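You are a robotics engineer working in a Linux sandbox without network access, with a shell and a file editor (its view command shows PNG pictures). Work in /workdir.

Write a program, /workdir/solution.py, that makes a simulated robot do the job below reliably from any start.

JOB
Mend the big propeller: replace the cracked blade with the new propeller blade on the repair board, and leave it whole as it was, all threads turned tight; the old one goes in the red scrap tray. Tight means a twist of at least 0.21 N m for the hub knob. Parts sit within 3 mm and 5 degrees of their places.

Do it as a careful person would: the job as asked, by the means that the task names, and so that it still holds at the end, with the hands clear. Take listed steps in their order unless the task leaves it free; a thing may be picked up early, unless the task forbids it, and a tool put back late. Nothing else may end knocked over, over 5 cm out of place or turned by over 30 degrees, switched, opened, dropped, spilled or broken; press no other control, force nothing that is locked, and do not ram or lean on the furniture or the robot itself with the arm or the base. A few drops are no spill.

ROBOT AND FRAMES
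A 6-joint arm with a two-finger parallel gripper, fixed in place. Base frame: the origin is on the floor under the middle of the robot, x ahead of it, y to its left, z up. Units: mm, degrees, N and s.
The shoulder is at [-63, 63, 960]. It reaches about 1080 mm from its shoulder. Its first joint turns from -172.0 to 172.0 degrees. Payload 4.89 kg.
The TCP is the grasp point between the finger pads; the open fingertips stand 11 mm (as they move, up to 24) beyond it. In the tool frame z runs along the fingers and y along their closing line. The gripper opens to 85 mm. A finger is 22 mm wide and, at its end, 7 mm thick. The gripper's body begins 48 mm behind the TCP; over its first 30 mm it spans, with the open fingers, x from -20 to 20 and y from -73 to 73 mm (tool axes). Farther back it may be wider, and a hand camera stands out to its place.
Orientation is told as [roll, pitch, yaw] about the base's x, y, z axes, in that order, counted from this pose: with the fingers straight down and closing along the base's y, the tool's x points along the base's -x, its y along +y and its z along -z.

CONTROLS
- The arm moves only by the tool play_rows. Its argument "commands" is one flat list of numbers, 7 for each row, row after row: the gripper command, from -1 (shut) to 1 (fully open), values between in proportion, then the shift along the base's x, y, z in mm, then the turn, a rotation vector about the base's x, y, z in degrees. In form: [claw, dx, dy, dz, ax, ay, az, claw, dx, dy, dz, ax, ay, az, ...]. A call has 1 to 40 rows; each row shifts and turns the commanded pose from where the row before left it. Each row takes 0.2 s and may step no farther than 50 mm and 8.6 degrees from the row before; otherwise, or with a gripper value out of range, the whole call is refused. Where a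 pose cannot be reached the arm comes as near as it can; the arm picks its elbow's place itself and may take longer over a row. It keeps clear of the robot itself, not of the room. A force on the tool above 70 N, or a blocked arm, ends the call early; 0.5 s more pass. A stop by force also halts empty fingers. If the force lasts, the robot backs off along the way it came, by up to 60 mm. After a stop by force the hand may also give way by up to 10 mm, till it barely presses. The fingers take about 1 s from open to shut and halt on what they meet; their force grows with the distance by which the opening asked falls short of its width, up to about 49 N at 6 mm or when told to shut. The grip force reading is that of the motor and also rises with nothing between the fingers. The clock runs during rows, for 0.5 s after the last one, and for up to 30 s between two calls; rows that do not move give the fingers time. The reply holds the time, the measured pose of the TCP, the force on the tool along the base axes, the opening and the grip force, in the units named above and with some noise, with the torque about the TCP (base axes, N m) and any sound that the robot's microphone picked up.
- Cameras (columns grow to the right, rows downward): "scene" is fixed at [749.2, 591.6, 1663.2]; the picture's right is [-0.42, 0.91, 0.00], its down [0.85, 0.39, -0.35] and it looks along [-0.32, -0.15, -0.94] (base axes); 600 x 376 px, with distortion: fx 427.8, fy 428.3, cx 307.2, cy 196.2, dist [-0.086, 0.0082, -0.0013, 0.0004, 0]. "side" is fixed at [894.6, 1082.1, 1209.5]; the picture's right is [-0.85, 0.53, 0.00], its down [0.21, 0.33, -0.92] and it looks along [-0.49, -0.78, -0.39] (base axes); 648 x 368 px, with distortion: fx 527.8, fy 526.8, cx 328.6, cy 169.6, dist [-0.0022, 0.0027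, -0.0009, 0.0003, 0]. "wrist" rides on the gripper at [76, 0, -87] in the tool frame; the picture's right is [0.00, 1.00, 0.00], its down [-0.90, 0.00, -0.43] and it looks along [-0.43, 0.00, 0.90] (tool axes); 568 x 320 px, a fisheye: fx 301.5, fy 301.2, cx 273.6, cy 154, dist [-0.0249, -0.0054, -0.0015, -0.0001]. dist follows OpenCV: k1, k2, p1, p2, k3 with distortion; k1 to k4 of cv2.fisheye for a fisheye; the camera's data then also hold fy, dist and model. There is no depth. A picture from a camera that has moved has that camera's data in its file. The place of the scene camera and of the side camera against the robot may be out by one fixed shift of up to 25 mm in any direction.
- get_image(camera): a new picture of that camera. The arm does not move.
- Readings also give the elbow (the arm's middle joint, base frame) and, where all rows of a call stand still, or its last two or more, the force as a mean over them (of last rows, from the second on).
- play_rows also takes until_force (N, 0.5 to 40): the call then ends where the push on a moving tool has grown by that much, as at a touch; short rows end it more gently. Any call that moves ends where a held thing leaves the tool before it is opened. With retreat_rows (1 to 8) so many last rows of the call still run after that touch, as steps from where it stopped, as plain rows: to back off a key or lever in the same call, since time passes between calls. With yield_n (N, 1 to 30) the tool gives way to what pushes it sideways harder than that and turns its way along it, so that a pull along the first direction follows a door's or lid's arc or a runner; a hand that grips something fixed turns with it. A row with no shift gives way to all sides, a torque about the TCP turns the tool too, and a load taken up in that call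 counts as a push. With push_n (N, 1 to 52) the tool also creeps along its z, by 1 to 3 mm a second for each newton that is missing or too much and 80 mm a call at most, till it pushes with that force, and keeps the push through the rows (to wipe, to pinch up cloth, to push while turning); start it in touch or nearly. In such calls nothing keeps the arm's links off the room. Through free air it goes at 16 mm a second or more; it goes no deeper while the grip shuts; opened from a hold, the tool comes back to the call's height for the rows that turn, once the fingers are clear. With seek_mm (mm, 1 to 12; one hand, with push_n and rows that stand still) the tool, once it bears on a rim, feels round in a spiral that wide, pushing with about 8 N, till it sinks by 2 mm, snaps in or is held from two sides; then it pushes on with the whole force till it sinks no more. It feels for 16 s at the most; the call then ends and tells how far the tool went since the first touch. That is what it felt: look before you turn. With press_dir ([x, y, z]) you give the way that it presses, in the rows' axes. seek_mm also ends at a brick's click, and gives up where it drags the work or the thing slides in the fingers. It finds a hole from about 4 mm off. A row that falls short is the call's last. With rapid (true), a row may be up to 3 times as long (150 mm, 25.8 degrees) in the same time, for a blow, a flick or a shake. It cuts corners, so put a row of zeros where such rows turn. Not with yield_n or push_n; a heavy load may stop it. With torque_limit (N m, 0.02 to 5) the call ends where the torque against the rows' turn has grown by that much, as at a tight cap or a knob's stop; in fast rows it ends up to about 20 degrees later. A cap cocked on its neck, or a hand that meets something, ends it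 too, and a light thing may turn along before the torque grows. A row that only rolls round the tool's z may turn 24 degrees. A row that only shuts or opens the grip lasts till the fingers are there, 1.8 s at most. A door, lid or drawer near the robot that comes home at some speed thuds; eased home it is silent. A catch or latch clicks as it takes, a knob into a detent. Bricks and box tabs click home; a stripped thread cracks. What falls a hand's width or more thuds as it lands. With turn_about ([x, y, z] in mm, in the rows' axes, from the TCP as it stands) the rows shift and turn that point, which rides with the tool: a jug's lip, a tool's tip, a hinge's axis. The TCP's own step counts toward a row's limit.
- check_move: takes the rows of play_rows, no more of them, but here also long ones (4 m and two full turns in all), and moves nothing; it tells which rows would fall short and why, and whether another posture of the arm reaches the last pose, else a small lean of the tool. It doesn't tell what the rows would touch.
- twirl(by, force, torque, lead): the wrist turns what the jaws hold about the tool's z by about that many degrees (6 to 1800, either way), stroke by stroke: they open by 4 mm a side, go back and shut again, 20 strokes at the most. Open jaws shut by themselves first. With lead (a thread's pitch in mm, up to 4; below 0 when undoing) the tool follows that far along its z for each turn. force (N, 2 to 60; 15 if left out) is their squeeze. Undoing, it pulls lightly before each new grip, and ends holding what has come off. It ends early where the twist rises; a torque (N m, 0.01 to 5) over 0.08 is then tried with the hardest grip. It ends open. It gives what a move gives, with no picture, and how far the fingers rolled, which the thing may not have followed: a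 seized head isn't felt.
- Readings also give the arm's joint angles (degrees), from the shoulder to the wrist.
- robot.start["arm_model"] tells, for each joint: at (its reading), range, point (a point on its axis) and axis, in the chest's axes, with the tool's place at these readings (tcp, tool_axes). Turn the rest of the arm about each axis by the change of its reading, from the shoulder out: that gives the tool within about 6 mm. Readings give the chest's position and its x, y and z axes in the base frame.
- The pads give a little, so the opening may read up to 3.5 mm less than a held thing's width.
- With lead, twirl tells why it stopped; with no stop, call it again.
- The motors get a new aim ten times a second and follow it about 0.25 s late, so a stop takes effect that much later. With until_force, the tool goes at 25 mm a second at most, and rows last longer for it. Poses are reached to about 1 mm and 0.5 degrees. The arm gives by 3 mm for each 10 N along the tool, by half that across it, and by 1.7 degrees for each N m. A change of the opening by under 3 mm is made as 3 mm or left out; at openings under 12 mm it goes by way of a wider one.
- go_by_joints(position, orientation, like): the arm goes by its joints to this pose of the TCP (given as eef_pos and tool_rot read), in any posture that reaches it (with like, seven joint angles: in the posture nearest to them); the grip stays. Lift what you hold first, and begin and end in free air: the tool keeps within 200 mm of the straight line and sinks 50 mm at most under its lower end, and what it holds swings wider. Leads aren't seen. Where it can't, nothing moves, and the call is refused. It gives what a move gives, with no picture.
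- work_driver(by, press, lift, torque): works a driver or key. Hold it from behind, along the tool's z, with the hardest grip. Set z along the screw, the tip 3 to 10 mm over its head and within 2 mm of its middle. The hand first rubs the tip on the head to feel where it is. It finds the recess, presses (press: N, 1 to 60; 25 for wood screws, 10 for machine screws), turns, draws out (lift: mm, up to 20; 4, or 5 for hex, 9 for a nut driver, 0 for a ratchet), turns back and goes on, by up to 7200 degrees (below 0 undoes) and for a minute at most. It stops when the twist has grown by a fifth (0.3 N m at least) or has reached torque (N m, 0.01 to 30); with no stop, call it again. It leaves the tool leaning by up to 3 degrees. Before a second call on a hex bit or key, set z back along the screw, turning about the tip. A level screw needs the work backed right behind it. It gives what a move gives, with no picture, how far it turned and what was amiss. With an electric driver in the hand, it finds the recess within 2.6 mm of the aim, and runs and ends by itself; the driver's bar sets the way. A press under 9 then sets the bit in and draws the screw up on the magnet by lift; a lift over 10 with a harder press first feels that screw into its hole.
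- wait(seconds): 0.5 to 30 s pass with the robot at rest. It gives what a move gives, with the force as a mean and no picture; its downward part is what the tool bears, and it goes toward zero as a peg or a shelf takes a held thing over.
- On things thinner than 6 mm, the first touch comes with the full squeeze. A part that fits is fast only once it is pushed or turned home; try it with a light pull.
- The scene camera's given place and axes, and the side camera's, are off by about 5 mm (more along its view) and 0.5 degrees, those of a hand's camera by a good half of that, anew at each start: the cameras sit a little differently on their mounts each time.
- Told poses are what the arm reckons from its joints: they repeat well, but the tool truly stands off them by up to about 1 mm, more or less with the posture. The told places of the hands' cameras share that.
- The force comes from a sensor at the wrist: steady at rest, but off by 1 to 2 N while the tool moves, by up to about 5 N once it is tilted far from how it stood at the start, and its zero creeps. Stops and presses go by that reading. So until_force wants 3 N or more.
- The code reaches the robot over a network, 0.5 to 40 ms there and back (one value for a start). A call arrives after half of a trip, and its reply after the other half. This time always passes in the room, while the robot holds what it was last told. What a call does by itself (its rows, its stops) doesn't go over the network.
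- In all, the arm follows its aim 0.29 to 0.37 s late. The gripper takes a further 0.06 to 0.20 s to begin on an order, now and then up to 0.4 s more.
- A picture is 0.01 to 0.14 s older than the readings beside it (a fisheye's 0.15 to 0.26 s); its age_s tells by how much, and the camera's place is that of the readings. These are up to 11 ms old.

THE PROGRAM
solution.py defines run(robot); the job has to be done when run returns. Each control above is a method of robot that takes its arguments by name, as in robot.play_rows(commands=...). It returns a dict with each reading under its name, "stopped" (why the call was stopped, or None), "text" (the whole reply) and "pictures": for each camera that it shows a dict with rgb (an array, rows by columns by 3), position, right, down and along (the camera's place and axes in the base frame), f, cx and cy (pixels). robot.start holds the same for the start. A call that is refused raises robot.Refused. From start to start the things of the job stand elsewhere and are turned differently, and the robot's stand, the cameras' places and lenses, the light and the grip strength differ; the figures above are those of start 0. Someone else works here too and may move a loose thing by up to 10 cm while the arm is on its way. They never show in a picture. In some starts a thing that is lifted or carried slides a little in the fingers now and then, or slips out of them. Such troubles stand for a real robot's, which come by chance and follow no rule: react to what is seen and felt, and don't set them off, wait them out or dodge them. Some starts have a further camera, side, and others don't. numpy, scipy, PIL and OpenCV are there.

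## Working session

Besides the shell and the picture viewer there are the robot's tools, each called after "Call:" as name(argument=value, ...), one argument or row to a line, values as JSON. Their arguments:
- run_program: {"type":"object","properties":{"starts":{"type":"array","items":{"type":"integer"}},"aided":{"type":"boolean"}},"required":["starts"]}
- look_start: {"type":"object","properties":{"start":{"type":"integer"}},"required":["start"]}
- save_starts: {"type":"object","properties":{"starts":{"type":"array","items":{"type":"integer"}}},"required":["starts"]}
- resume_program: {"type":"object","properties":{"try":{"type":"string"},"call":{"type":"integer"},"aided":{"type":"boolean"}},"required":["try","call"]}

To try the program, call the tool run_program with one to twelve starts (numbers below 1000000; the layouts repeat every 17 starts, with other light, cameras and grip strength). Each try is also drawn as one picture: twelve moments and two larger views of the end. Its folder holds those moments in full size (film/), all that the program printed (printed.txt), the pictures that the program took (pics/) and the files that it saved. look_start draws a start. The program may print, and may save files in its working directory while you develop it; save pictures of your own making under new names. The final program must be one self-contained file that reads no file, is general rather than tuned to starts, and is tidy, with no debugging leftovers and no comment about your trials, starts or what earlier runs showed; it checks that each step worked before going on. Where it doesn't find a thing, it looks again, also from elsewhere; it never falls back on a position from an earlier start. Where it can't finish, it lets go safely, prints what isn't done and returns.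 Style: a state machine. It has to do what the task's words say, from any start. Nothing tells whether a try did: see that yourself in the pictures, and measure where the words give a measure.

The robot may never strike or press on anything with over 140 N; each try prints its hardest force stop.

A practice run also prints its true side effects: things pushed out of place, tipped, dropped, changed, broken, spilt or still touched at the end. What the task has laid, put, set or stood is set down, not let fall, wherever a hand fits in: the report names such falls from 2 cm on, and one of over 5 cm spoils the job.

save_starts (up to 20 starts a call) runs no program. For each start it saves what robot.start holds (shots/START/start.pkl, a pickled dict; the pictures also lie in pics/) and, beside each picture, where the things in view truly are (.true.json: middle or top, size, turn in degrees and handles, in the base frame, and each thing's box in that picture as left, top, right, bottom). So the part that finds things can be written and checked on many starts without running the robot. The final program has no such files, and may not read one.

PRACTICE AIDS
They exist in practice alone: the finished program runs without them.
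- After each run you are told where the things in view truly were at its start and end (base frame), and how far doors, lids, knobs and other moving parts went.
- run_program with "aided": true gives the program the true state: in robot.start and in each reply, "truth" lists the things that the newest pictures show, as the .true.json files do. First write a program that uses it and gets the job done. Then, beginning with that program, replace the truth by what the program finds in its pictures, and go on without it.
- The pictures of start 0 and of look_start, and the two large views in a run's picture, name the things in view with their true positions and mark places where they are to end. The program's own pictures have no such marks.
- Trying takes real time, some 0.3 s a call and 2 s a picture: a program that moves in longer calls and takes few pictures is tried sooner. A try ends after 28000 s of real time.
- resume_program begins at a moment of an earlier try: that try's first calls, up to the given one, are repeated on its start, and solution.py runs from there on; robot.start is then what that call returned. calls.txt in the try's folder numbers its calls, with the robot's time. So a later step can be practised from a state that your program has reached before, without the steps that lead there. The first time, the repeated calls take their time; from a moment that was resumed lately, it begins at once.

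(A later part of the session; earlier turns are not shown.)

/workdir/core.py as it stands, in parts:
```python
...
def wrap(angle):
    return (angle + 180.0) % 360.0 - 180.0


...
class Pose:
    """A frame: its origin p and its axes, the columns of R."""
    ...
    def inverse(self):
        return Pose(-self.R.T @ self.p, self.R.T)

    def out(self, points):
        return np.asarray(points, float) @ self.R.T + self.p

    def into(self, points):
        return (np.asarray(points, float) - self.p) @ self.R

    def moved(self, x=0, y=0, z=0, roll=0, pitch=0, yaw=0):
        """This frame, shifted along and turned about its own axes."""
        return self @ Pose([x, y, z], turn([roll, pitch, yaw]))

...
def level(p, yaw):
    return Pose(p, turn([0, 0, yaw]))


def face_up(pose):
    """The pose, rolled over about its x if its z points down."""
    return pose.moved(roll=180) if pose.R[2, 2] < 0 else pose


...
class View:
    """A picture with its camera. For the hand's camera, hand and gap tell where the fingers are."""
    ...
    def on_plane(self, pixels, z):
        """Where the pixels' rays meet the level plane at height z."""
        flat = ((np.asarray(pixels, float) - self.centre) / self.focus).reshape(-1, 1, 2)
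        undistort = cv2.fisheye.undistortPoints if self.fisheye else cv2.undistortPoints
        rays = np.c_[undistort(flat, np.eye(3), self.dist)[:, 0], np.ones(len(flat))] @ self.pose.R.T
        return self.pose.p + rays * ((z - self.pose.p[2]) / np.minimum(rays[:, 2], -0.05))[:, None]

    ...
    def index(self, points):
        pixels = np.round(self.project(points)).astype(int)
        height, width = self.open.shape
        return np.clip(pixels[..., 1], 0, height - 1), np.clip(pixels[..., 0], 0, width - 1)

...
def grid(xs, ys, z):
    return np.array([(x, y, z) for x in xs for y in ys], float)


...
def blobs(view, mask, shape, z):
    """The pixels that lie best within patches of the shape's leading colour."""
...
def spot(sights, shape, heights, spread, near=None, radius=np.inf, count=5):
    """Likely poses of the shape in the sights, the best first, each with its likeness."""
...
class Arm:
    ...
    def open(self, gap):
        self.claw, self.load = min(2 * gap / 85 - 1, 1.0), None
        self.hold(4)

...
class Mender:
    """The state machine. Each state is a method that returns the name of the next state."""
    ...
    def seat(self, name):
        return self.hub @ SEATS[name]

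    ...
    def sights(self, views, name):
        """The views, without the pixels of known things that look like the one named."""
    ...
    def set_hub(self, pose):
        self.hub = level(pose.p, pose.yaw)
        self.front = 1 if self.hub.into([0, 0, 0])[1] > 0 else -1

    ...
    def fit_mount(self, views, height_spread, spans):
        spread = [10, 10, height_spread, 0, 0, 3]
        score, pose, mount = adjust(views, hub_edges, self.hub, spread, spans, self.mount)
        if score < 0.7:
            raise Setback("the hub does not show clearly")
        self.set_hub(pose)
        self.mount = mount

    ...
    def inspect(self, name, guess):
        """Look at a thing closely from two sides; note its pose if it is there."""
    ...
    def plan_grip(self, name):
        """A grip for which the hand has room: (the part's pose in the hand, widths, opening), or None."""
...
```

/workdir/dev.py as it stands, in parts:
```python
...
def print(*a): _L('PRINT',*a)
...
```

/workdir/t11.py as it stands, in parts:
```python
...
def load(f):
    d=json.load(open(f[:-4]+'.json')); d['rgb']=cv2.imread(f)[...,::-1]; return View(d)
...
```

```bash
cd /workdir && sed -n 1240,1594p solution.py
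```

```text
        self.arm.move(goal, 20 if self.held else 40)

    def has_room(self, hand, points, blocks, room):
        """Whether points of the hand keep room from the blocks on its way down, and the arm gets there."""
        (roll, pitch, _), top = hand.angles, self.above(hand)
        if not (np.clip([roll, pitch], *np.add(LEAN, [[-3], [3]])) == [roll, pitch]).all():
            return False
        return (self.arm.can_turn_to(hand)
                and all(distance_to(blocks, between(hand, top, share).out(points)) > room
                        for share in (0, 0.08, 0.16, 0.25, 0.35, 0.5, 0.7))
                and self.arm.reaches(top))

    def over_knob(self, yaw, rise):
        height = SEATS["knob"].p[2] + rise - KNOB.depth + finger_reach(KNOB.width)
        return level(self.hub.p + height * UP, yaw)

    def go_round_knob(self):
        rise = np.clip(self.places["knob"].p[2] - self.seat("knob").p[2] - 0.5, 0, 7)
        self.travel(self.over_knob(self.hub.yaw, rise), 42)
        if self.arm.move(self.over_knob(self.hub.yaw, rise), 5, touch=8):
            raise Setback("the fingers did not get round the knob")

    def centre_on_hub(self):
        lowest = self.over_knob(0, 0).p[2]
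        self.arm.move(level([*self.hub.p[:2], max(self.arm.aim.p[2], lowest)], self.arm.aim.yaw))

    def round_blade(self, name):
        """A hand pose with the fingers on both sides of a mounted blade's tip, leaning if it is far."""
        for lean, yaw in product((0, 12, 24, 36), (0, 180)):
            tips = self.seat(name).moved(yaw=0.2).moved(133 + 0.2 * lean, 0, -12, pitch=-lean)
            hand = tips.moved(z=finger_reach(24), yaw=yaw)
            if self.has_room(hand, hand_points(24, 50), self.blocks(but=name), 3) and self.arm.reaches(hand):
                return hand
        raise Setback(f"the fingers cannot get round the {name}")

    def hand_for(self, goal):
        return goal @ self.grip.inverse()

    # ------------------------------------------------------------ handling parts

    @staticmethod
    def righting(grip):
        """The hand's lean that brings a part held so as near to upright as it can come."""
        axis = np.cross(grip.R[:, 2], UP)[:2]
        roll, pitch = np.clip(grip.tilt * axis / (np.linalg.norm(axis) + 1e-9), *LEAN)
        return Pose([0, 0, 0], turn([roll, pitch, 0]))

    def grips(self, name):
        """Ways to take a part where it lies, the best first: (its pose in the hand, its widths).

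        The hand is square to the part, or else level round a part that leans.
        """
        shape, pose, ways = SHAPES[name], self.places[name], []
        if shape is BLADE:
            pose = face_up(pose)
        quarter = max(turn([[0, 0, 0], [180, 0, 0], [90, 0, 0], [-90, 0, 0], [0, 90, 0], [0, -90, 0]]),
                      key=lambda R: (pose.R @ R)[2, 2])
        half = np.round(np.abs(quarter.T @ shape.half), 1)
        for spin in range(-180, 180, 15 if half[0] == half[1] else 180 if shape is BLADE else 90):
            lying = (pose @ Pose([0, 0, 0], quarter)).moved(yaw=spin)
            length, width = 2 * (half[1::-1] if spin % 180 else half[:2])
            lean = np.degrees(np.arctan2(lying.R[2, 1], lying.R[2, 2]))
            shifts = [shift for shift in (0, 8, -8, 18, -18, 30, -30) if abs(shift) <= max(length / 2 - 8, 0)]
            rolls = (0, -lean) if abs(lean) > 5 else (0,)
            for roll, shift, pitch, lift in product(rolls, shifts, (0, 14, -14, 28, -28, 42), (0, 2)):
                _, across, height = np.abs(turn([roll, 0, 0])) @ [0, width, 2 * half[2]]
                slant = np.radians(abs(pitch))
                depth = min(shape.depth, (height / 2 - 1.3 - 11 * np.sin(slant)) / np.cos(slant)) - lift
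                hand = lying.moved(shift, roll=roll).moved(pitch=pitch).moved(z=finger_reach(across) - depth)
                grip = hand.inverse() @ pose
                cost = (abs(spin) / 30 + abs(shift) / 3 + abs(pitch) / 2 + abs(roll) / 2 + 3 * lift
                        + 40 * (width > 70) + max((self.righting(grip) @ grip).tilt, 45))
                ways.append((cost, hand.inverse() @ self.places[name], (width, max(width, across))))
        return [way[1:] for way in sorted(ways, key=lambda way: way[0])]

    def plan_grip(self, name):
        """A grip for which the hand has room: (the part's pose in the hand, widths, opening), or None."""
        pose, blocks, grips = self.places[name], self.blocks(but=name), self.grips(name)
        floor = min(self.board, pose.out(np.vstack(SHAPES[name].solids))[:, 2].min())
        for room, (grip, widths), slack in product((3, 1), grips, (16, 10)):
            hand, gap = pose @ grip.inverse(), min(round(widths[1]) + slack, 85)
            shut = hand.out(hand_points(widths[0] + 1))
            if (shut[:, 2].min() > floor + 0.3 and distance_to(blocks, shut) > 0.5
                    and self.has_room(hand, hand_points(gap), blocks, room + 2 * self.snags[name])):
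                return grip, widths, gap
        return None

    def pushes(self, name):
        """Ways to push a part, first those that give the fingers most room round it.

        Each is a frame whose x points into the face that is pushed, and the shift.
        """
        shape, pose, blocks = SHAPES[name], self.places[name], self.blocks(but=name)
        start = level(pose.p, self.hub.yaw if shape is KNOB else pose.yaw)
        fingers = hand_points(shape.width + 12) + (finger_reach(shape.width) + 2 - shape.half[2]) * UP
        spine = grid(np.linspace(shape.shell[:, 0].min(), shape.shell[:, 0].max(), 12), [0], 1)
        least, ways = min(distance_to(blocks, start.out(spine)), 4) - 1, []
        for face, slant in product((0, 90, -90) if shape is BLADE else (0, 90, -90, 180), (0, 35, -35)):
            for length in range(10, 121, 5):
                x, y, _ = turn([0, 0, face + slant]) @ [length, 0, 0]
                end = start.moved(x, y, yaw=-0.5 * y * (shape is BLADE))
                u, v, _ = self.hub.into(end.p)
                if distance_to(blocks, end.out(spine)) < least or abs(u) > 270 or v * self.front > 140:
                    break
                room = min(distance_to(blocks, end.out(fingers)), 8)
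                ways.append((length / 25 + abs(slant) / 30 - room, start.moved(yaw=face), end.p - start.p))
        return [way[1:] for way in sorted(ways, key=lambda way: way[0])]

    def push_clear(self, name):
        """With the shut fingers behind it, push a part to where there is more room."""
        pose, points, blocks = self.places[name], hand_points(0), self.blocks(but=name)
        away = self.hub.R[:, 1] * np.sign(self.hub.into(pose.p)[1])
        ways = product(self.pushes(name), (0, 20), (0, 4, -4, 8, -8), (90, -90, 0, 180))
        for (face, shift), lean, aside, yaw in ways:
            hand = Pose(face.p, turn(lean * np.cross(UP, away)) @ face.moved(yaw=yaw).R)
            block, tips = face.into(pose.out(SHAPES[name].solids[0])), face.into(hand.out(points))
            tips = tips[tips[:, 2] < tips[:, 2].min() + 8]
            hand.p = face.out([block[:, 0].min() - tips[:, 0].max() - 3, aside - tips[:, 1].mean(),
                               max(block[:, 2].min(), self.board - face.p[2]) - tips[:, 2].min() + 2])
            start, end = hand.p + 3 * face.R[:, 0], hand.p + 3 * face.R[:, 0] + shift
            passed = (Pose(p, hand.R).out(points) for p in np.linspace(start, end, 8))
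            if (all(distance_to(blocks, shifted) > 1.5 for shifted in passed)
                    and self.has_room(hand, points, blocks, 1.5)):
                self.travel(hand, 0)
                self.arm.move(hand.moved(z=20), 10)
                if not self.arm.move(hand, 3, touch=5):
                    self.arm.move(Pose(start, hand.R), 3, touch=9)
                    self.arm.move(Pose(end, hand.R), 3, touch=9)
                    self.places[name] = Pose(pose.p + self.arm.aim.p - start, pose.R)
                    self.arm.move(Pose(self.arm.aim.p - 3 * face.R[:, 0], hand.R))
                return

    def pick(self, name):
        """Grip a part where it was seen and lift it free."""
        plan = self.plan_grip(name)
        if plan is None:
            self.push_clear(name)
            self.snags[name] = 0
            raise Setback(f"there was no room for the fingers round the {name}")
        grip, widths, gap = plan
        hand = self.places[name] @ grip.inverse()
        self.travel(hand, gap)
        self.arm.move(hand.moved(z=25), 20)
        if name in self.mounted:
            self.mounted.remove(name)
        elif self.still_there(name):
            hand = self.places[name] @ grip.inverse()
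            self.arm.move(hand.moved(z=14), 10)
        else:
            raise Setback(f"the {name} is no longer where it was")
        if self.arm.move(hand, 3, touch=6) and np.linalg.norm(self.arm.pose.p - hand.p) > 2.5:
            self.snags[name] += 1
            raise Setback(f"the fingers did not get round the {name}")
        self.snags[name] = 0
        if not self.arm.grip(*widths):
            raise Setback(f"the fingers did not close on the {name}")
        if name == "knob" and grip.tilt < 45:
            grip = grip.moved(yaw=-grip.yaw)
        self.take_over(name, Pose(self.arm.pose.into(self.places[name].p) * [1, 0, 1], grip.R))
        if self.arm.move(self.arm.aim.moved(z=18 if hand.tilt < 10 else 35), 4, touch=15):
            self.arm.open(gap)
            raise Setback(f"the {name} is caught")
        self.measure_grip()

    def take_over(self, name, grip):
        self.held, self.grip = name, face_up(grip) if SHAPES[name] is BLADE else grip
        self.places.pop(name, None)
        self.mounted.discard(name)

    def plain_grip(self, slant=6):
        """Whether the part is held from above, near its middle and across its width."""
        return self.grip.rotation < slant and abs(self.grip.p[0]) < 6

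    def fetch(self, name, slant=6):
        """Pick a part up for use. One that could only be gripped askew is laid down flat first."""
        self.pick(name)
        if self.plain_grip(slant):
            return True
        self.lay_aside()
        return False

    def clear_height(self, goal):
        """The height of the hand at which it and its load just pass over all on the way to goal."""
        load = np.vstack([self.grip.out(SHAPES[self.held].shell), hand_points(self.arm.load)])
        points = np.vstack([pose.at_height(0).out(load) for pose in self.arm.path(goal, 8, 4)])
        height = self.board - points[:, 2].min()
        for frame, low, high in self.blocks():
            corners = frame.out(list(product(*zip(low, high))))
            flat = level(frame.p, frame.yaw)
            outer, local = flat.into(corners)[:, :2], flat.into(points)[:, :2]
            over = ((local > outer.min(0) - 5) & (local < outer.max(0) + 5)).all(1)
            if over.any():
                height = max(height, corners[:, 2].max() - points[over, 2].min())
        return height

    def carry(self, goal, above=12):
        """Bring the held part to above goal, no higher than needed.

        The stand is left or met squarely, a blade with its tip turned away from the tray.
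        """
        end, blade = self.hand_for(goal), SHAPES[self.held] is BLADE
        legs = [end]
        for near, far in ((self.arm.aim, end), (end, self.arm.aim)):
            x, y, _ = self.hub.into(near.p)
            if abs(y) < 35 <= abs(self.hub.into(far.p)[1]):
                axes = turn(-12 * self.front * UP) @ near.R if blade else near.R
                legs.insert(0, Pose(self.hub.out([x, 70 * self.front, 0]), axes))
        for leg in legs:
            height = self.clear_height(leg) + 16
            if leg is end:
                height = max(height, end.p[2] + above)
            if abs(height - self.arm.aim.p[2]) > 2:
                self.arm.move(self.arm.aim.at_height(height), 15)
            self.arm.move(leg.at_height(height), 25)

    def set_down(self, goal):
        """Lower the part to goal and let go once it rests there. Tells whether it did."""
        self.measure_grip()
        hand = self.hand_for(goal)
        touched = self.arm.move(hand.raised(-16), 3, touch=4)
        if touched and self.arm.pose.p[2] > hand.p[2] + 9:
            self.arm.move(self.arm.aim.raised(15), 5)
            return False
        self.let_go(self.arm.pose @ self.grip)
        return True

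    def lower_here(self):
        self.arm.move(self.arm.aim.at_height(self.board), 3, touch=4)
        self.let_go(self.arm.pose @ self.grip)

    def let_go(self, place):
        """Open the fingers. A leaning part sinks onto the lower one and tips over as that is drawn out."""
        width = self.arm.gap
        self.places[self.held], self.held = place, None
        if abs(self.arm.aim.angles[0]) > 15:
            self.arm.move(self.arm.aim.raised(1))
            self.arm.open(width + 4.5)
            self.arm.move(self.arm.aim.moved(z=16), 3)
        self.arm.open(width + 10)
        self.rise()

    def free_spot(self):
        """A pose for the held part on bare board, as upright as the hand can make it, with room round it."""
        shape, blocks, view = SHAPES[self.held], self.blocks(), self.survey_view
        lean, spots = self.righting(self.grip), []
        wanted = PARKING[shape] if lean.tilt < 10 else (-10, 90)
        low, high = shape.shell.min(0), shape.shell.max(0)
        footprint = grid(np.linspace(low[0], high[0], 12), np.linspace(low[1], high[1], 4), 0)
        patch = np.vstack([footprint, grid((-12, 0, 12), (-28, 28), 0)])
        for rank, yaw in enumerate((-(lean @ self.grip).yaw, 0, 180, -90 * self.front)):
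            part = self.hub.moved(yaw=yaw) @ lean @ self.grip
            part.p = -part.R @ shape.middle * [1, 1, 0]
            lowest = part.out(np.vstack(shape.solids))[:, 2].min()
            for x, y in product(range(-250, 251, 10), range(60, 141, 10)):
                pose = Pose(part.p + self.hub.out([x, y * self.front, BOARD_Z - lowest]), part.R)
                ground = level(pose.p, pose.yaw).at_height(self.board)
                bare = np.mean(view.colours[(*view.index(ground.out(patch)), WOOD)] > 0.5)
                room = min(distance_to(blocks, ground.out(footprint + 8 * UP)), 11)
                cost = np.hypot(*np.subtract(wanted, [x, y])) + 60 * rank - 25 * room - 600 * bare
                spots.append((cost, pose))
        fingers = hand_points(self.arm.load + 1, self.arm.load + 10)
        for _, pose in sorted(spots, key=lambda item: item[0])[:600]:
            if self.has_room(self.hand_for(pose), fingers, blocks, 3):
                return pose
        raise Setback("there is no free place on the board")

    def lay_aside(self):
        for _ in range(3):
            goal = self.free_spot()
            if self.plain_grip():
                self.parked[self.held] = goal.p
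            self.carry(goal)
            if self.set_down(goal):
                return
            taken = level(goal.p, self.hub.yaw).at_height(self.board)
            self.fixed.append((taken, [-30, -30, 0], [30, 30, 25]))
        raise Setback("there is no free place on the board")

    def park(self, name):
        """Tell whether the part lies out of the way; if not, lay it aside."""
        pose, distance = self.locate(name), 120 if self.visits["park_" + name] < TRIES / 2 else 50
        aside = (abs(self.hub.into(pose.p)[1]) > distance
                 or np.linalg.norm(pose.p - self.parked.get(name, np.inf)) < 15)
        if aside and pose.p[2] < self.board + 10 and pose.tilt < 10:
            return True
        self.pick(name)
        self.lay_aside()
        return False

    def insert(self, depth):
        """Lower the held part over the pins, feeling round for them if it lands on their tops."""
        name = self.held
        seat = self.seat(name)
        self.carry(seat, depth + 6)
        self.measure_grip()
        offsets = [(0, 0), (1, 0), (-1, 0), (0, 1), (0, -1), (1, 1), (-1, -1), (1, -1), (-1, 1),
                   (2, 0), (-2, 0), (0, 2), (0, -2), (3, 0), (-3, 0)]
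        for x, y in offsets:
            hand = self.hand_for(seat.moved(1.1 * x, 1.1 * y))
            self.arm.move(hand.raised(depth + 4), 5)
            touched = self.arm.move(hand.raised(-5), 1.5, touch=6)
            height = self.arm.pose.p[2] - hand.p[2]
            if touched and 2 < height < depth - 2.5:
                self.arm.move(hand.raised(-3), 1, touch=12)
                height = self.arm.pose.p[2] - hand.p[2]
            if height < 3:
                self.let_go(seat.raised(0.2))
                return
            self.arm.move(self.arm.aim.at_height(hand.p[2] + max(depth, height) + 4), 5)
            if (x, y) in ((0, 0), (0, -1)):
                self.measure_grip()
        raise Setback(f"the {name} did not go onto the pins")

    def roll_over(self, blade):
        """Take an overhanging root end on, with the hand nearly level, and give it a half turn.

        The blade then meets the board tip first and swivels flat between the pads. If it does not
        come down, it is put back as it lay.
        """
        hand = level(blade.p, blade.yaw).moved(pitch=-77).moved(z=finger_reach(BLADE.width) - 3)
        over, high = hand.moved(yaw=-168), self.hub.p[2] + TRAVEL_Z
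        upright = level(hand.p, blade.yaw).at_height(high)
        self.travel(upright, 32)
        if not self.arm.reaches(hand):
            raise Setback("the hand cannot lie level before the table")
        try:
            self.arm.move(hand.at_height(high))
            if self.arm.move(hand, 5, touch=6) or not self.arm.grip(BLADE.width):
                raise Setback("the fingers did not get round the blade's root")
            for goal in (over, hand):
                self.arm.move(self.arm.aim.at_height(hand.p[2] + 88), 10)
                self.arm.move(goal.raised(88))
                self.arm.move(goal, 3, touch=8)
                if self.arm.pose.p[2] < goal.p[2] + 12:
                    break
        finally:
            self.arm.open(32)
            for pose in (self.arm.aim.at_height(high), hand.at_height(high), upright):
                self.arm.move(pose, 15)

    def straighten(self, name):
        """Let the jaws, a little wider than the blade, push it into line."""
        for gap in (26, 24, 22.5):
            if abs(self.blade_swing(name)) < 0.7:
                return
            hand = self.round_blade(name)
            self.travel(hand, 50)
            if self.arm.move(hand, 5, touch=4):
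                raise Setback(f"the fingers did not get round the {name}")
            self.arm.open(gap)
            self.arm.open(50)


def run(robot):
    Mender(robot).run()
```

```bash
cd /workdir && ls runs/046_start1734/pics | head -8 && cat runs/046_start1734/printed.txt && cat > t15.py <<'E'
import sys,glob,json,numpy as np
from scipy.spatial.transform import Rotation as R
run,hx,hy=sys.argv[1],float(sys.argv[2]),float(sys.argv[3])
H=R.from_euler('z',-45,degrees=True).as_matrix()
calls=[l.split() for l in open(f'runs/{run}/calls.txt')]
gi=[c for c in calls if c[-1]=='get_image']
fs=sorted(glob.glob(f'runs/{run}/pics/*wrist.json'))
print(len(gi),len(fs))
for f in fs:
    d=json.load(open(f))
    A=np.array([d[k] for k in ('right','down','along')]).T
    # camera axes in tool frame
    C=np.array([[0,1,0],[-.9,0,-.43],[-.43,0,.9]]).T
    T=A@np.linalg.inv(C)
    tcp=np.array(d['position'])-T@[76,0,-87]
    hand=H.T@T@np.diag([-1,1,-1])
    u=H.T@(tcp-[hx,hy,820.5]); c=H.T@(np.array(d['position'])-[hx,hy,820.5])
    print(f.split('/')[-1][:3],np.round(u).astype(int),np.round(R.from_matrix(hand).as_euler('xyz',degrees=True)).astype(int),'cam',np.round(c).astype(int))
E
python3 t15.py 046_start1734 633 605 | head -50
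```

```text
000_scene.json
000_scene.png
000_side.json
000_side.png
000_wrist.json
000_wrist.png
006_wrist.json
006_wrist.png
park_yoke: the part slipped out of the fingers
The propeller is mended.
71 72
000 [ 401 -484  190] [ 0  0 45] cam [ 347 -537  277]
006 [ 80 -59 192] [ 0  0 90] cam [  80 -136  280]
010 [-60 -59 193] [ 0  0 90] cam [ -60 -136  280]
015 [   0 -135  202] [ 0  0 90] cam [   0 -211  290]
019 [106  -5  98] [ 0  0 90] cam [106 -81 185]
024 [-105   -5   98] [ 0  0 90] cam [-105  -81  185]
029 [-25  -5  69] [  0   0 180] cam [ 51  -4 156]
033 [ 0 -5 65] [ 0  0 90] cam [  0 -81 152]
038 [ 61  -4 127] [0 0 0] cam [-15  -5 215]
042 [16 -5 65] [0 0 0] cam [-60  -5 152]
055 [   1 -130  199] [ 0  0 90] cam [   0 -206  287]
060 [ 186 -118   83] [0 0 0] cam [ 110 -118  171]
065 [ 1 68 58] [ 0  0 69] cam [-27  -2 146]
069 [-2 64 58] [  0   0 -21] cam [-72  92 145]
074 [  -1 -130  201] [ 0  0 90] cam [  -2 -207  288]
079 [-192 -109   58] [ 0  0 92] cam [-188 -185  146]
084 [-191 -114   58] [0 0 2] cam [-267 -117  146]
088 [ 0  4 58] [ 0  0 90] cam [  1 -72 146]
093 [ 0 -1 59] [0 0 0] cam [-76  -2 146]
097 [31 -1 58] [0 0 0] cam [-45  -1 146]
119 [  40 -140  -16] [0 0 0] cam [ -36 -141   71]
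126 [  40 -135   58] [ 0  0 90] cam [  41 -211  146]
131 [  40 -140   58] [0 0 0] cam [ -36 -141  145]
135 [ 0  4 58] [ 0  0 90] cam [  0 -72 145]
139 [ 1 -1 58] [0 0 0] cam [-76  -1 146]
145 [ 1 -1 46] [0 0 0] cam [-75  -2 133]
156 [ 0  5 58] [ 0  0 90] cam [  0 -71 146]
160 [ 0 -1 59] [0 0 0] cam [-76   0 146]
167 [ 1 -1 46] [ 0  0 -1] cam [-76  -1 134]
173 [ 1 -1 39] [0 0 0] cam [-75  -1 126]
181 [ -28 -140   -3] [0 0 0] cam [-105 -140   84]
188 [ -27 -136   58] [ 0  0 89] cam [ -28 -212  146]
192 [ -28 -142   58] [0 0 0] cam [-104 -141  146]
196 [ 183 -122   83] [0 0 0] cam [ 107 -122  171]
201 [78 -2 58] [0 0 0] cam [  2  -1 146]
210 [27  0 31] [0 0 0] cam [-49   0 118]
216 [ 111 -121   12] [0 0 0] cam [  34 -120   99]
217 [ 111 -121   12] [0 0 0] cam [  34 -120   99]
225 [ 182 -121   83] [0 0 0] cam [ 106 -121  170]
229 [ 170 -116   58] [ 0  0 90] cam [ 170 -192  145]
233 [ 170 -121   58] [0 0 0] cam [  94 -120  146]
237 [-182 -115   58] [ 0  0 90] cam [-183 -192  145]
242 [-182 -121   58] [0 0 0] cam [-258 -121  145]
246 [72 -2 58] [0 0 0] cam [ -4  -2 145]
252 [-243 -120    4] [ 0  0 -1] cam [-319 -118   91]
258 [-243 -120   -4] [ 0  0 -1] cam [-319 -118   84]
265 [25  0 45] [ 0 -1  0] cam [-52   0 131]
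273 [87  4 58] [ 0  0 90] cam [ 87 -73 145]
278 [87 -1 58] [0 0 0] cam [ 11  -2 145]
```

```bash
cd /workdir && python3 - <<'E'
from PIL import Image
fs=['055','065','069','074']
im=Image.new('RGB',(568*2,320*2))
for i,f in enumerate(fs):
    im.paste(Image.open(f'runs/046_start1734/pics/{f}_wrist.png').resize((568,320)),(568*(i%2),320*(i//2)))
im.save('v/a1734.png')
E
for r in runs/046_* runs/039_*; do n=$(basename $r); python3 - "$n" <<'E'
import sys,glob,json,numpy as np
from scipy.spatial.transform import Rotation as R
run=sys.argv[1]
fs=sorted(glob.glob(f'runs/{run}/pics/*wrist.json'))
H=R.from_euler('z',-45,degrees=True).as_matrix()
C=np.array([[0,1,0],[-.9,0,-.43],[-.43,0,.9]]).T
P=[]
for f in fs:
    d=json.load(open(f)); A=np.array([d[k] for k in ('right','down','along')]).T
    T=A@np.linalg.inv(C); P.append(H.T@(np.array(d['position'])-T@[76,0,-87]))
P=np.array(P); 
low=P[(P[:,2]<875)]
v0=np.median(low[np.abs(low[:,1]-low[:,1].max())<40][:,1])
i=np.argmax(P[:,1]); print(run,len(fs),'max v',round(P[i,1]-v0),'z',round(P[i,2]-820.5),fs[i].split('/')[-1][:3])
E
done
```

```text
046_start1725 66 max v 6 z 58 075
046_start1726 66 max v 5 z 57 331
046_start1727 112 max v 5 z 58 666
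046_start1728 66 max v 6 z 59 074
046_start1729 66 max v 5 z 58 239
046_start1730 68 max v 5 z 58 247
046_start1731 66 max v 6 z 58 074
046_start1732 67 max v 5 z 59 080
046_start1733 72 max v 3 z 58 366
046_start1734 72 max v 69 z 58 065
046_start1735 66 max v 6 z 59 119
046_start1736 66 max v 6 z 58 283
039_start1713 66 max v 5 z 58 120
039_start1714 79 max v 7 z 85 019
039_start1715 72 max v 6 z 58 155
039_start1716 66 max v 5 z 58 119
039_start1717 66 max v 5 z 59 281
039_start1718 66 max v 6 z 59 332
039_start1719 66 max v 6 z 59 074
039_start1720 73 max v 5 z 58 372
039_start1721 76 max v 5 z 58 394
039_start1722 66 max v 5 z 58 237
039_start1723 66 max v 6 z 58 331
039_start1724 83 max v 5 z 58 194
```

View /workdir/v/a1734.png

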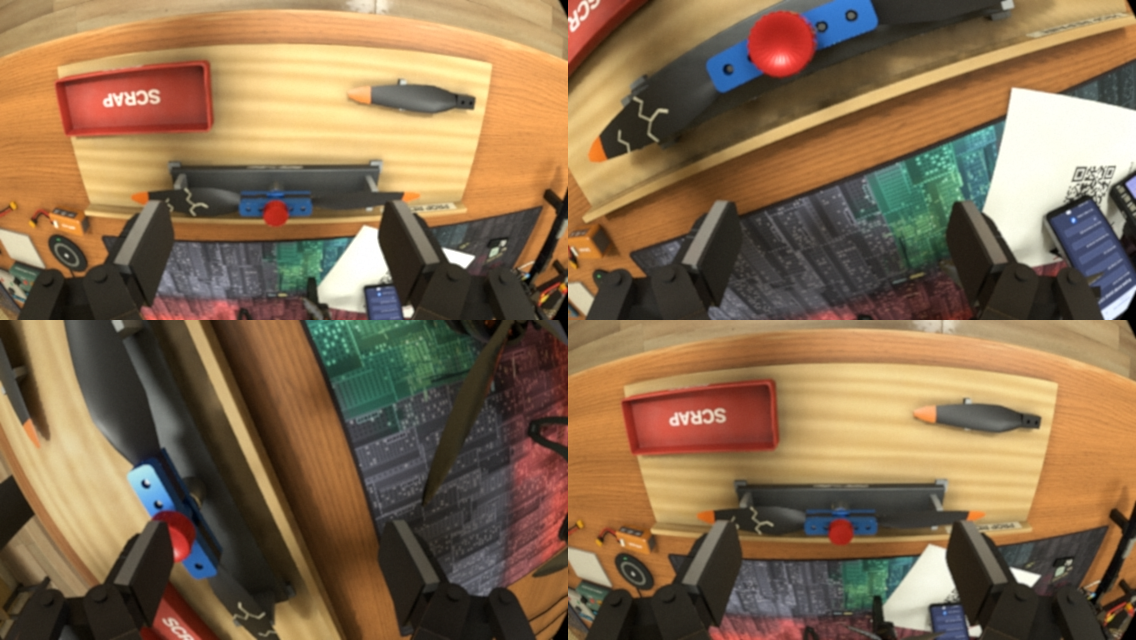

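```bash
cd /workdir && cat > t16.py <<'E'
import sys,glob,json,numpy as np, importlib
from PIL import Image
import core as c
def load(f):
    d=json.load(open(f)); d['rgb']=np.array(Image.open(f[:-5]+'.png').convert('RGB')); return d
C=np.array([[0,1,0],[-.9,0,-.43],[-.43,0,.9]]).T
def hand(d):
    A=np.array([d[k] for k in ('right','down','along')]).T
    T=A@np.linalg.inv(C); u,_,vt=np.linalg.svd(T); T=u@vt
    return c.Pose(np.array(d['position'])-T@[76,0,-87],T@np.diag([-1,1,-1]))
def mender(run,hx,hy,nums):
    m=c.Mender.__new__(c.Mender); m.set_hub(c.level([hx,hy,820.5],-45))
    m.mounted={"knob","yoke","cracked blade","sound blade"}; m.places={n:m.seat(n) for n in m.mounted}
    d=load(f'runs/{run}/pics/{nums[0]}_wrist.json'); view=c.View(d,hand=hand(d),gap=85)
    ground=m.hub.out(c.grid(range(-60,61,5),m.front*np.arange(60,151,5),c.BOARD_Z))
    wood=np.median(view.rgb[view.index(ground)],0)+1
    gains=np.clip(c.WOOD_TINT*wood[1]/wood,.85,1.18)
    return m,gains
if __name__=='__main__':
    m,gains=mender('046_start1734',633,605,['015']); print(gains)
    for n in ('055','074'):
        d=load(f'runs/046_start1734/pics/{n}_wrist.json'); view=c.View(d,hand=hand(d),gap=85,gains=gains)
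        s=m.sights([view],'new blade')
        b=c.blobs(*s[0],c.BLADE,m.board+28); print(n,len(b))
        print(np.round(m.hub.into(view.on_plane(b,778))[:,:2]).astype(int).tolist())
        for sc,p in c.spot(s,c.BLADE,m.board+np.array([-5,6,16,28,40,52,64]),[4,3,4,0,5,3],m.hub.out([0,70*m.front,0]),400,8):
            print('  ',round(sc,2),np.round(m.hub.into(p.p)),round(p.yaw))
        Image.fromarray(np.uint8(255*np.hstack([view.colours[...,c.ORANGE],view.colours[...,c.DARK]]))).save(f'v/o{n}.png')
E
python3 t16.py
```

```text
[1.02986832 1.         0.98010878]
055 32
[[325, 52], [126, 74], [88, 74], [20, 73], [-10, 71], [50, 73], [-45, 72], [448, 67], [411, 72], [549, 79], [102, -194], [452, 9], [-499, 18], [309, -77], [387, -70], [-807, 347], [-556, 20], [296, 74], [-582, 153], [-582, 204], [407, -159], [308, -160], [388, 101], [-372, 29], [707, 257], [-793, 268], [-312, 26], [-1038, 496], [-346, 54], [226, -193], [262, -193], [-873, 473]]
   0.55 [171. 162.  13.] -164
   0.51 [ 87. 158.   7.] -165
   0.5 [ 74. 186. -13.] -159
   0.5 [ 12. 185. -13.] -158
   0.5 [-56. 165. -26.] -89
   0.49 [118. 193. -15.] -154
   0.49 [ 30. 167.  -1.] -166
   0.48 [-24. 214. -38.] -145
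074 36
[[123, 74], [-10, 72], [326, 47], [19, 72], [75, 73], [58, 74], [404, 51], [102, -194], [544, 80], [399, 15], [296, 77], [483, 12], [-560, 19], [-503, 17], [-805, 345], [310, -75], [385, -72], [426, -72], [-513, 49], [-582, 203], [-582, 141], [327, -43], [347, 99], [-100, -120], [403, -159], [309, -160], [-799, 267], [-380, 27], [-1033, 491], [-313, 23], [-339, 57], [246, -193], [-316, -30], [707, 259], [-346, -60], [-871, 470]]
   0.77 [-250. -123.  -50.] -43
   0.58 [169. 176.   1.] -160
   0.56 [ 61. 160.   7.] -163
   0.56 [-62. 210. -21.] -115
   0.55 [ 72. 186. -13.] -159
   0.54 [-54. 146.  -9.] -86
   0.54 [ 27. 203. -25.] -149
   0.53 [106. 209. -31.] -128
```

View /workdir/v/o055.png

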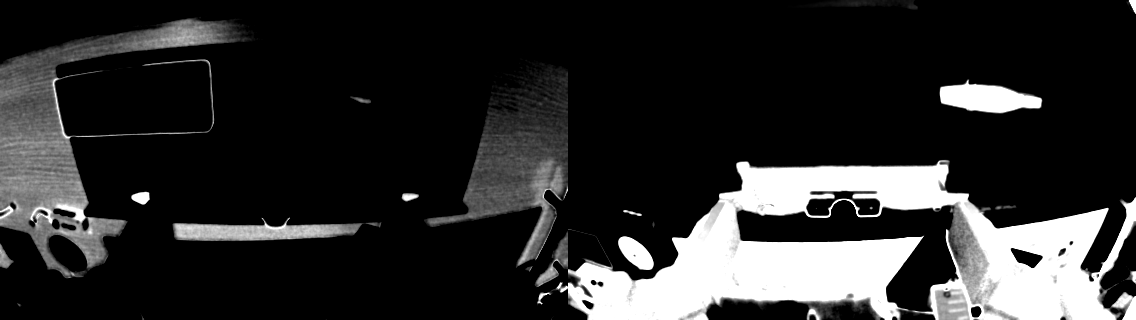

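```bash
cd /workdir; python3 t15.py 046_start1727 774 534 | sed -n 33,80p
```

```text
190 [ 82 -54  58] [  0   0 102] cam [  98 -128  146]
194 [ 83 -57  59] [ 0  0 12] cam [  8 -73 146]
200 [ -3 -61  -4] [  0 -13   9] cam [-96 -75  64]
214 [ 181 -120   84] [0 0 0] cam [ 105 -120  172]
218 [-41 -55  59] [ 0  0 91] cam [ -40 -131  147]
223 [-42 -60  59] [0 0 1] cam [-118  -62  146]
238 [ 182 -121   83] [0 0 0] cam [ 106 -121  171]
242 [ -4 -81  59] [ 0  0 91] cam [  -2 -157  146]
246 [ -4 -85  59] [0 0 1] cam [-80 -87 146]
261 [ 182 -120   84] [0 0 0] cam [ 107 -121  171]
265 [ -8 -61  58] [  0   0 101] cam [   7 -136  146]
270 [ -7 -65  58] [ 0  0 12] cam [-81 -81 145]
276 [-63 -77  -3] [ 0  4 16] cam [-129  -96   90]
291 [ 181 -120   83] [0 0 0] cam [ 105 -120  171]
295 [-41 -55  58] [ 0  0 90] cam [ -42 -131  146]
299 [-42 -60  58] [0 0 0] cam [-118  -59  145]
314 [ 181 -121   83] [0 0 0] cam [ 105 -120  170]
318 [ -3 -72  58] [ 0  0 94] cam [   2 -148  146]
322 [ -3 -78  58] [0 0 4] cam [-79 -83 145]
334 [ 181 -121   83] [0 0 0] cam [ 105 -121  171]
338 [ -1 -46  58] [  0   0 100] cam [  12 -120  146]
342 [  0 -49  58] [ 0  0 10] cam [-75 -63 145]
348 [-73 -72  -2] [  0 -10  12] cam [-161  -90   71]
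363 [ 182 -120   84] [0 0 0] cam [ 106 -121  171]
367 [-41 -55  59] [ 0  0 90] cam [ -41 -132  146]
371 [-42 -61  59] [0 0 1] cam [-118  -61  146]
386 [ 181 -120   84] [0 0 0] cam [ 105 -120  171]
390 [ -6 -77  59] [ 0  0 92] cam [  -4 -153  146]
394 [ -5 -82  59] [0 0 1] cam [-81 -84 146]
409 [ 181 -120   84] [0 0 0] cam [ 104 -121  171]
413 [-10 -60  59] [  0   0 101] cam [   5 -135  146]
417 [ -9 -63  59] [ 0  0 11] cam [-84 -78 146]
423 [-58 -81  -4] [ 0  4 17] cam [-125 -102   88]
430 [-59 -82 -12] [ 0  4 17] cam [-125 -102   81]
434 [ 108 -124   17] [12  0  0] cam [  32 -142  103]
435 [ 108 -124   17] [12  0  0] cam [  32 -142  103]
442 [ 180 -120   84] [0 0 0] cam [ 104 -120  171]
446 [ 169 -115   60] [ 0  0 90] cam [ 170 -191  147]
450 [ 169 -120   59] [0 0 0] cam [  93 -120  146]
454 [-184 -116   60] [ 0  0 90] cam [-184 -192  147]
458 [-184 -121   59] [0 0 0] cam [-260 -121  147]
463 [70 -1 60] [0 0 0] cam [ -6  -1 147]
469 [-244 -121    5] [ 0  0 -1] cam [-321 -120   92]
475 [-245 -120   -2] [ 0  0 -1] cam [-321 -119   85]
481 [24  0 46] [ 0 -1  0] cam [-53  -1 133]
490 [82 -8 58] [ 0  0 90] cam [ 82 -84 145]
495 [85 -2 58] [0 0 0] cam [  9  -2 146]
499 [ -30 -137   58] [ 0  0 90] cam [ -30 -213  146]
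```

```bash
cd /workdir && python3 - <<'E'
from PIL import Image, ImageDraw
fs=['190','200','218','242','265','276','295','318','338','367','390','413','423','430','446']
im=Image.new('RGB',(426*3,240*5))
for i,f in enumerate(fs):
    p=Image.open(f'runs/046_start1727/pics/{f}_wrist.png').convert('RGB').resize((426,240)); ImageDraw.Draw(p).text((3,3),f,fill=(255,255,0))
    im.paste(p,(426*(i%3),240*(i//3)))
im.save('v/a1727.png')
E
```

```text
(no output)
```

View /workdir/v/a1727.png

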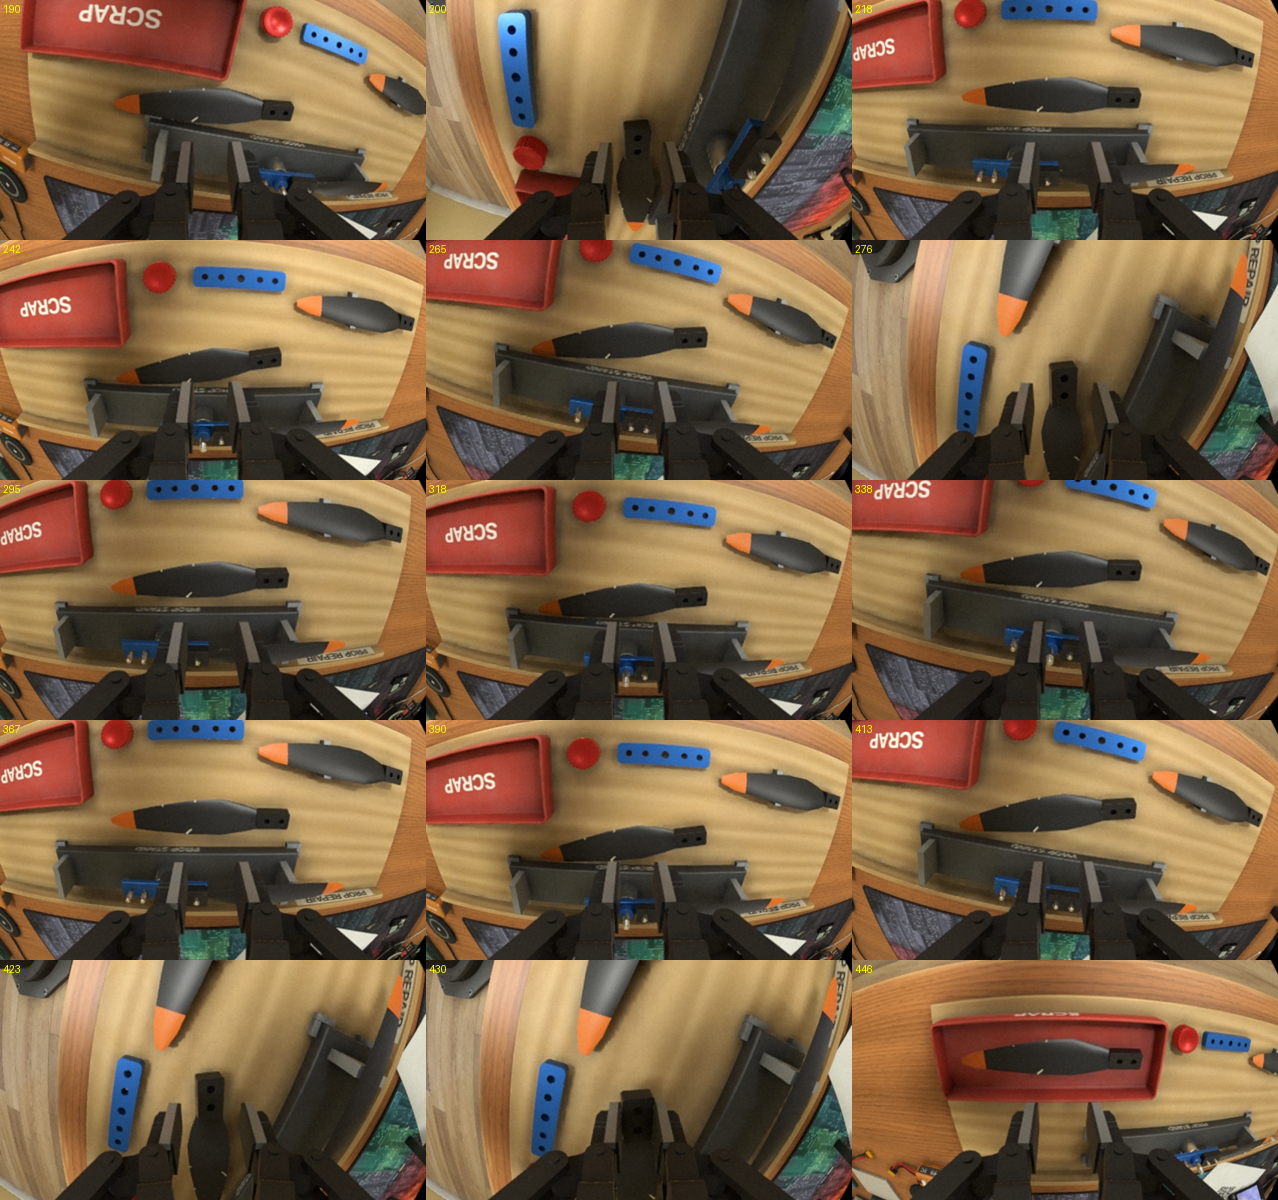

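```bash
cd /workdir && cat > t17.py <<'E'
import numpy as np, sys
from collections import Counter
from t16 import *
run='046_start1727'
m,gains=mender(run,774,534,['015'])
class FA:
    load=None
    def can_turn_to(s,p): return abs(c.wrap(p.yaw-35))<163
    def reaches(s,p): return True
m.arm=FA(); m.snags=Counter(); m.fixed=[]
def V(n,gap,mount=np.zeros(6)):
    d=load(f'runs/{run}/pics/{n}_wrist.json'); return c.View(d,mount,hand=hand(d),gap=gap,gains=gains)
views=[V(n,85) for n in ('019','024','029','033','038','042') if glob.glob(f'runs/{run}/pics/{n}_wrist.json')]
print(len(views), sorted(x.split('/')[-1][:3] for x in glob.glob(f'runs/{run}/pics/*wrist.json'))[:32])
E
python3 t17.py; python3 t15.py 046_start1727 774 534 | sed -n 1,33p
```

```text
0 ['000', '006', '010', '015', '020', '025', '030', '034', '040', '044', '057', '062', '066', '071', '076', '080', '085', '107', '114', '119', '123', '127', '133', '140', '147', '155', '159', '163', '167', '177', '185', '190']
111 112
000 [ 261 -567  276] [ 0  0 45] cam [ 207 -621  363]
006 [ 72 -55 205] [ 0  0 90] cam [  72 -131  292]
010 [-67 -56 204] [ 0  0 90] cam [ -67 -132  292]
015 [  -1 -128  200] [ 0  0 90] cam [   0 -204  287]
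020 [99 -9 94] [ 0  0 90] cam [100 -85 181]
025 [-107    2   94] [ 0  0 90] cam [-106  -74  182]
030 [-28   3  63] [  0   0 180] cam [ 49   3 150]
034 [-2  2 59] [ 0  0 90] cam [ -2 -74 146]
040 [ 55  -8 121] [0 0 0] cam [-22  -8 208]
044 [12  3 60] [0 0 0] cam [-64   3 146]
057 [   1 -130  200] [ 0  0 90] cam [   1 -205  288]
062 [ 186 -115   84] [0 0 0] cam [ 110 -114  171]
066 [-186 -113   59] [ 0  0 91] cam [-185 -189  146]
071 [-186 -118   59] [0 0 1] cam [-263 -120  146]
076 [ 0  4 59] [ 0  0 90] cam [  0 -72 147]
080 [ 1 -1 59] [0 0 0] cam [-75  -1 146]
085 [30 -1 59] [0 0 0] cam [-46  -1 146]
107 [  40 -141  -16] [0 0 0] cam [ -36 -141   71]
114 [  38 -136   58] [ 0  0 90] cam [  38 -213  146]
119 [  38 -142   58] [0 0 0] cam [ -38 -142  145]
123 [ 0  3 58] [ 0  0 90] cam [  0 -73 146]
127 [ 0 -1 58] [0 0 0] cam [-76  -1 146]
133 [ 0 -1 47] [0 0 0] cam [-76  -1 134]
140 [ 1 -1 39] [0 0 0] cam [-75   0 126]
147 [ -29 -140  -16] [0 0 0] cam [-105 -140   71]
155 [ -28 -136   59] [ 0  0 90] cam [ -29 -212  146]
159 [ -29 -140   58] [0 0 0] cam [-105 -140  146]
163 [ 182 -120   84] [0 0 0] cam [ 105 -120  171]
167 [76 -1 59] [0 0 0] cam [  0  -1 146]
177 [26  0 32] [0 0 0] cam [-50   0 119]
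185 [ 182 -120   84] [0 0 0] cam [ 106 -120  171]
190 [ 82 -54  58] [  0   0 102] cam [  98 -128  146]
```

```bash
cd /workdir && cat > t17.py <<'E'
import numpy as np, sys
from collections import Counter
from t16 import *
run='046_start1727'
m,gains=mender(run,774,534,['015'])
class FA:
    load=None
    def can_turn_to(s,p): return abs(c.wrap(p.yaw-35))<163
    def reaches(s,p): return True
m.arm=FA(); m.snags=Counter(); m.fixed=[]; m.mount=np.zeros(6)
def V(n,gap):
    d=load(f'runs/{run}/pics/{n}_wrist.json'); return c.View(d,m.mount,hand=hand(d),gap=gap,gains=gains)
views=[V(n,85) for n in ('020','025','030','034','040','044')]
m.fit_mount(views,0,(24,18,12,8,5,3,2)); m.fit_mount(views,0,(10,6,4,3,2,2))
H=m.hub
m.mounted={'sound blade'}
m.places={'sound blade':m.seat('sound blade'),'tray':H.moved(180,-121,c.BOARD_Z),'knob':H.moved(39,-141,c.BOARD_Z+7.5),'yoke':H.moved(-29,-140,c.BOARD_Z+4.5),'new blade':H.moved(-244,-120,778-820.5)}
m.fixed=[(m.places['new blade'],*b) for b in c.BLADE_RESTS]
m.survey_view=V('057',85)
def see(a,b,u,v,yaw):
    q=[V(a,30),V(b,30)]
    m.look_from=lambda h:q.pop(0)
    m.places.pop('cracked blade',None)
    g=H.moved(u,v,c.BOARD_Z+4,yaw=yaw).moved(-60)
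    ok=m.inspect('cracked blade',g); return m.places['cracked blade']
CASES=[('190','194',83,-57,12),('218','223',-42,-60,1),('242','246',-4,-85,1),('265','270',-7,-65,12),('295','299',-42,-60,0),('318','322',-3,-78,4),('338','342',0,-49,10),('413','417',-9,-63,11)]
def show(p): 
    q=H.inverse()@p; return f'{np.round(q.p-[0,0,c.BOARD_Z],1)} {np.round(q.angles)}'
if __name__=='__main__':
  for case in CASES:
    p=see(*case); plan=m.plan_grip('cracked blade')
    print(case[0],show(p),'->',plan and (np.round(c.face_up(plan[0]).p,1),np.round(c.face_up(plan[0]).angles),show(p@plan[0].inverse()),plan[2]))
E
python3 t17.py
```

```text
190 [ 14.5 -58.2   6.6] [171.   2.   9.] -> (array([  7.8,   0. , -24.6]), array([-9., 14., -0.]), '[  1.7 -60.1  29. ] [ -0. -12.   9.]', 29)
218 [-101.3  -61.2    7.8] [166.   4.   1.] -> None
242 [-60.1 -63.4   6.4] [166.   4.  11.] -> None
265 [-59.2 -75.2   7.6] [166.   4.  16.] -> (array([  8. ,   0. , -21.4]), array([-14.,   0.,  -0.]), '[-65.3 -77.   29.6] [-0.  4. 16.]', 35)
295 [-101.1  -58.4    8.1] [166.   5.   4.] -> None
318 [-59.1 -60.1   7.2] [165.   4.  10.] -> None
338 [-57.9 -67.9   6.6] [168.   4.  12.] -> (array([  7.8,   0. , -26.2]), array([-12.,  14.,  -0.]), '[-69.8 -70.4  31. ] [ -0. -10.  12.]', 29)
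413 [-61.1 -82.4   7.1] [168.   4.  17.] -> (array([  0. ,   0. , -21.4]), array([-12.,   0.,   0.]), '[-59.6 -81.9  28.4] [-0.  4. 17.]', 35)
```

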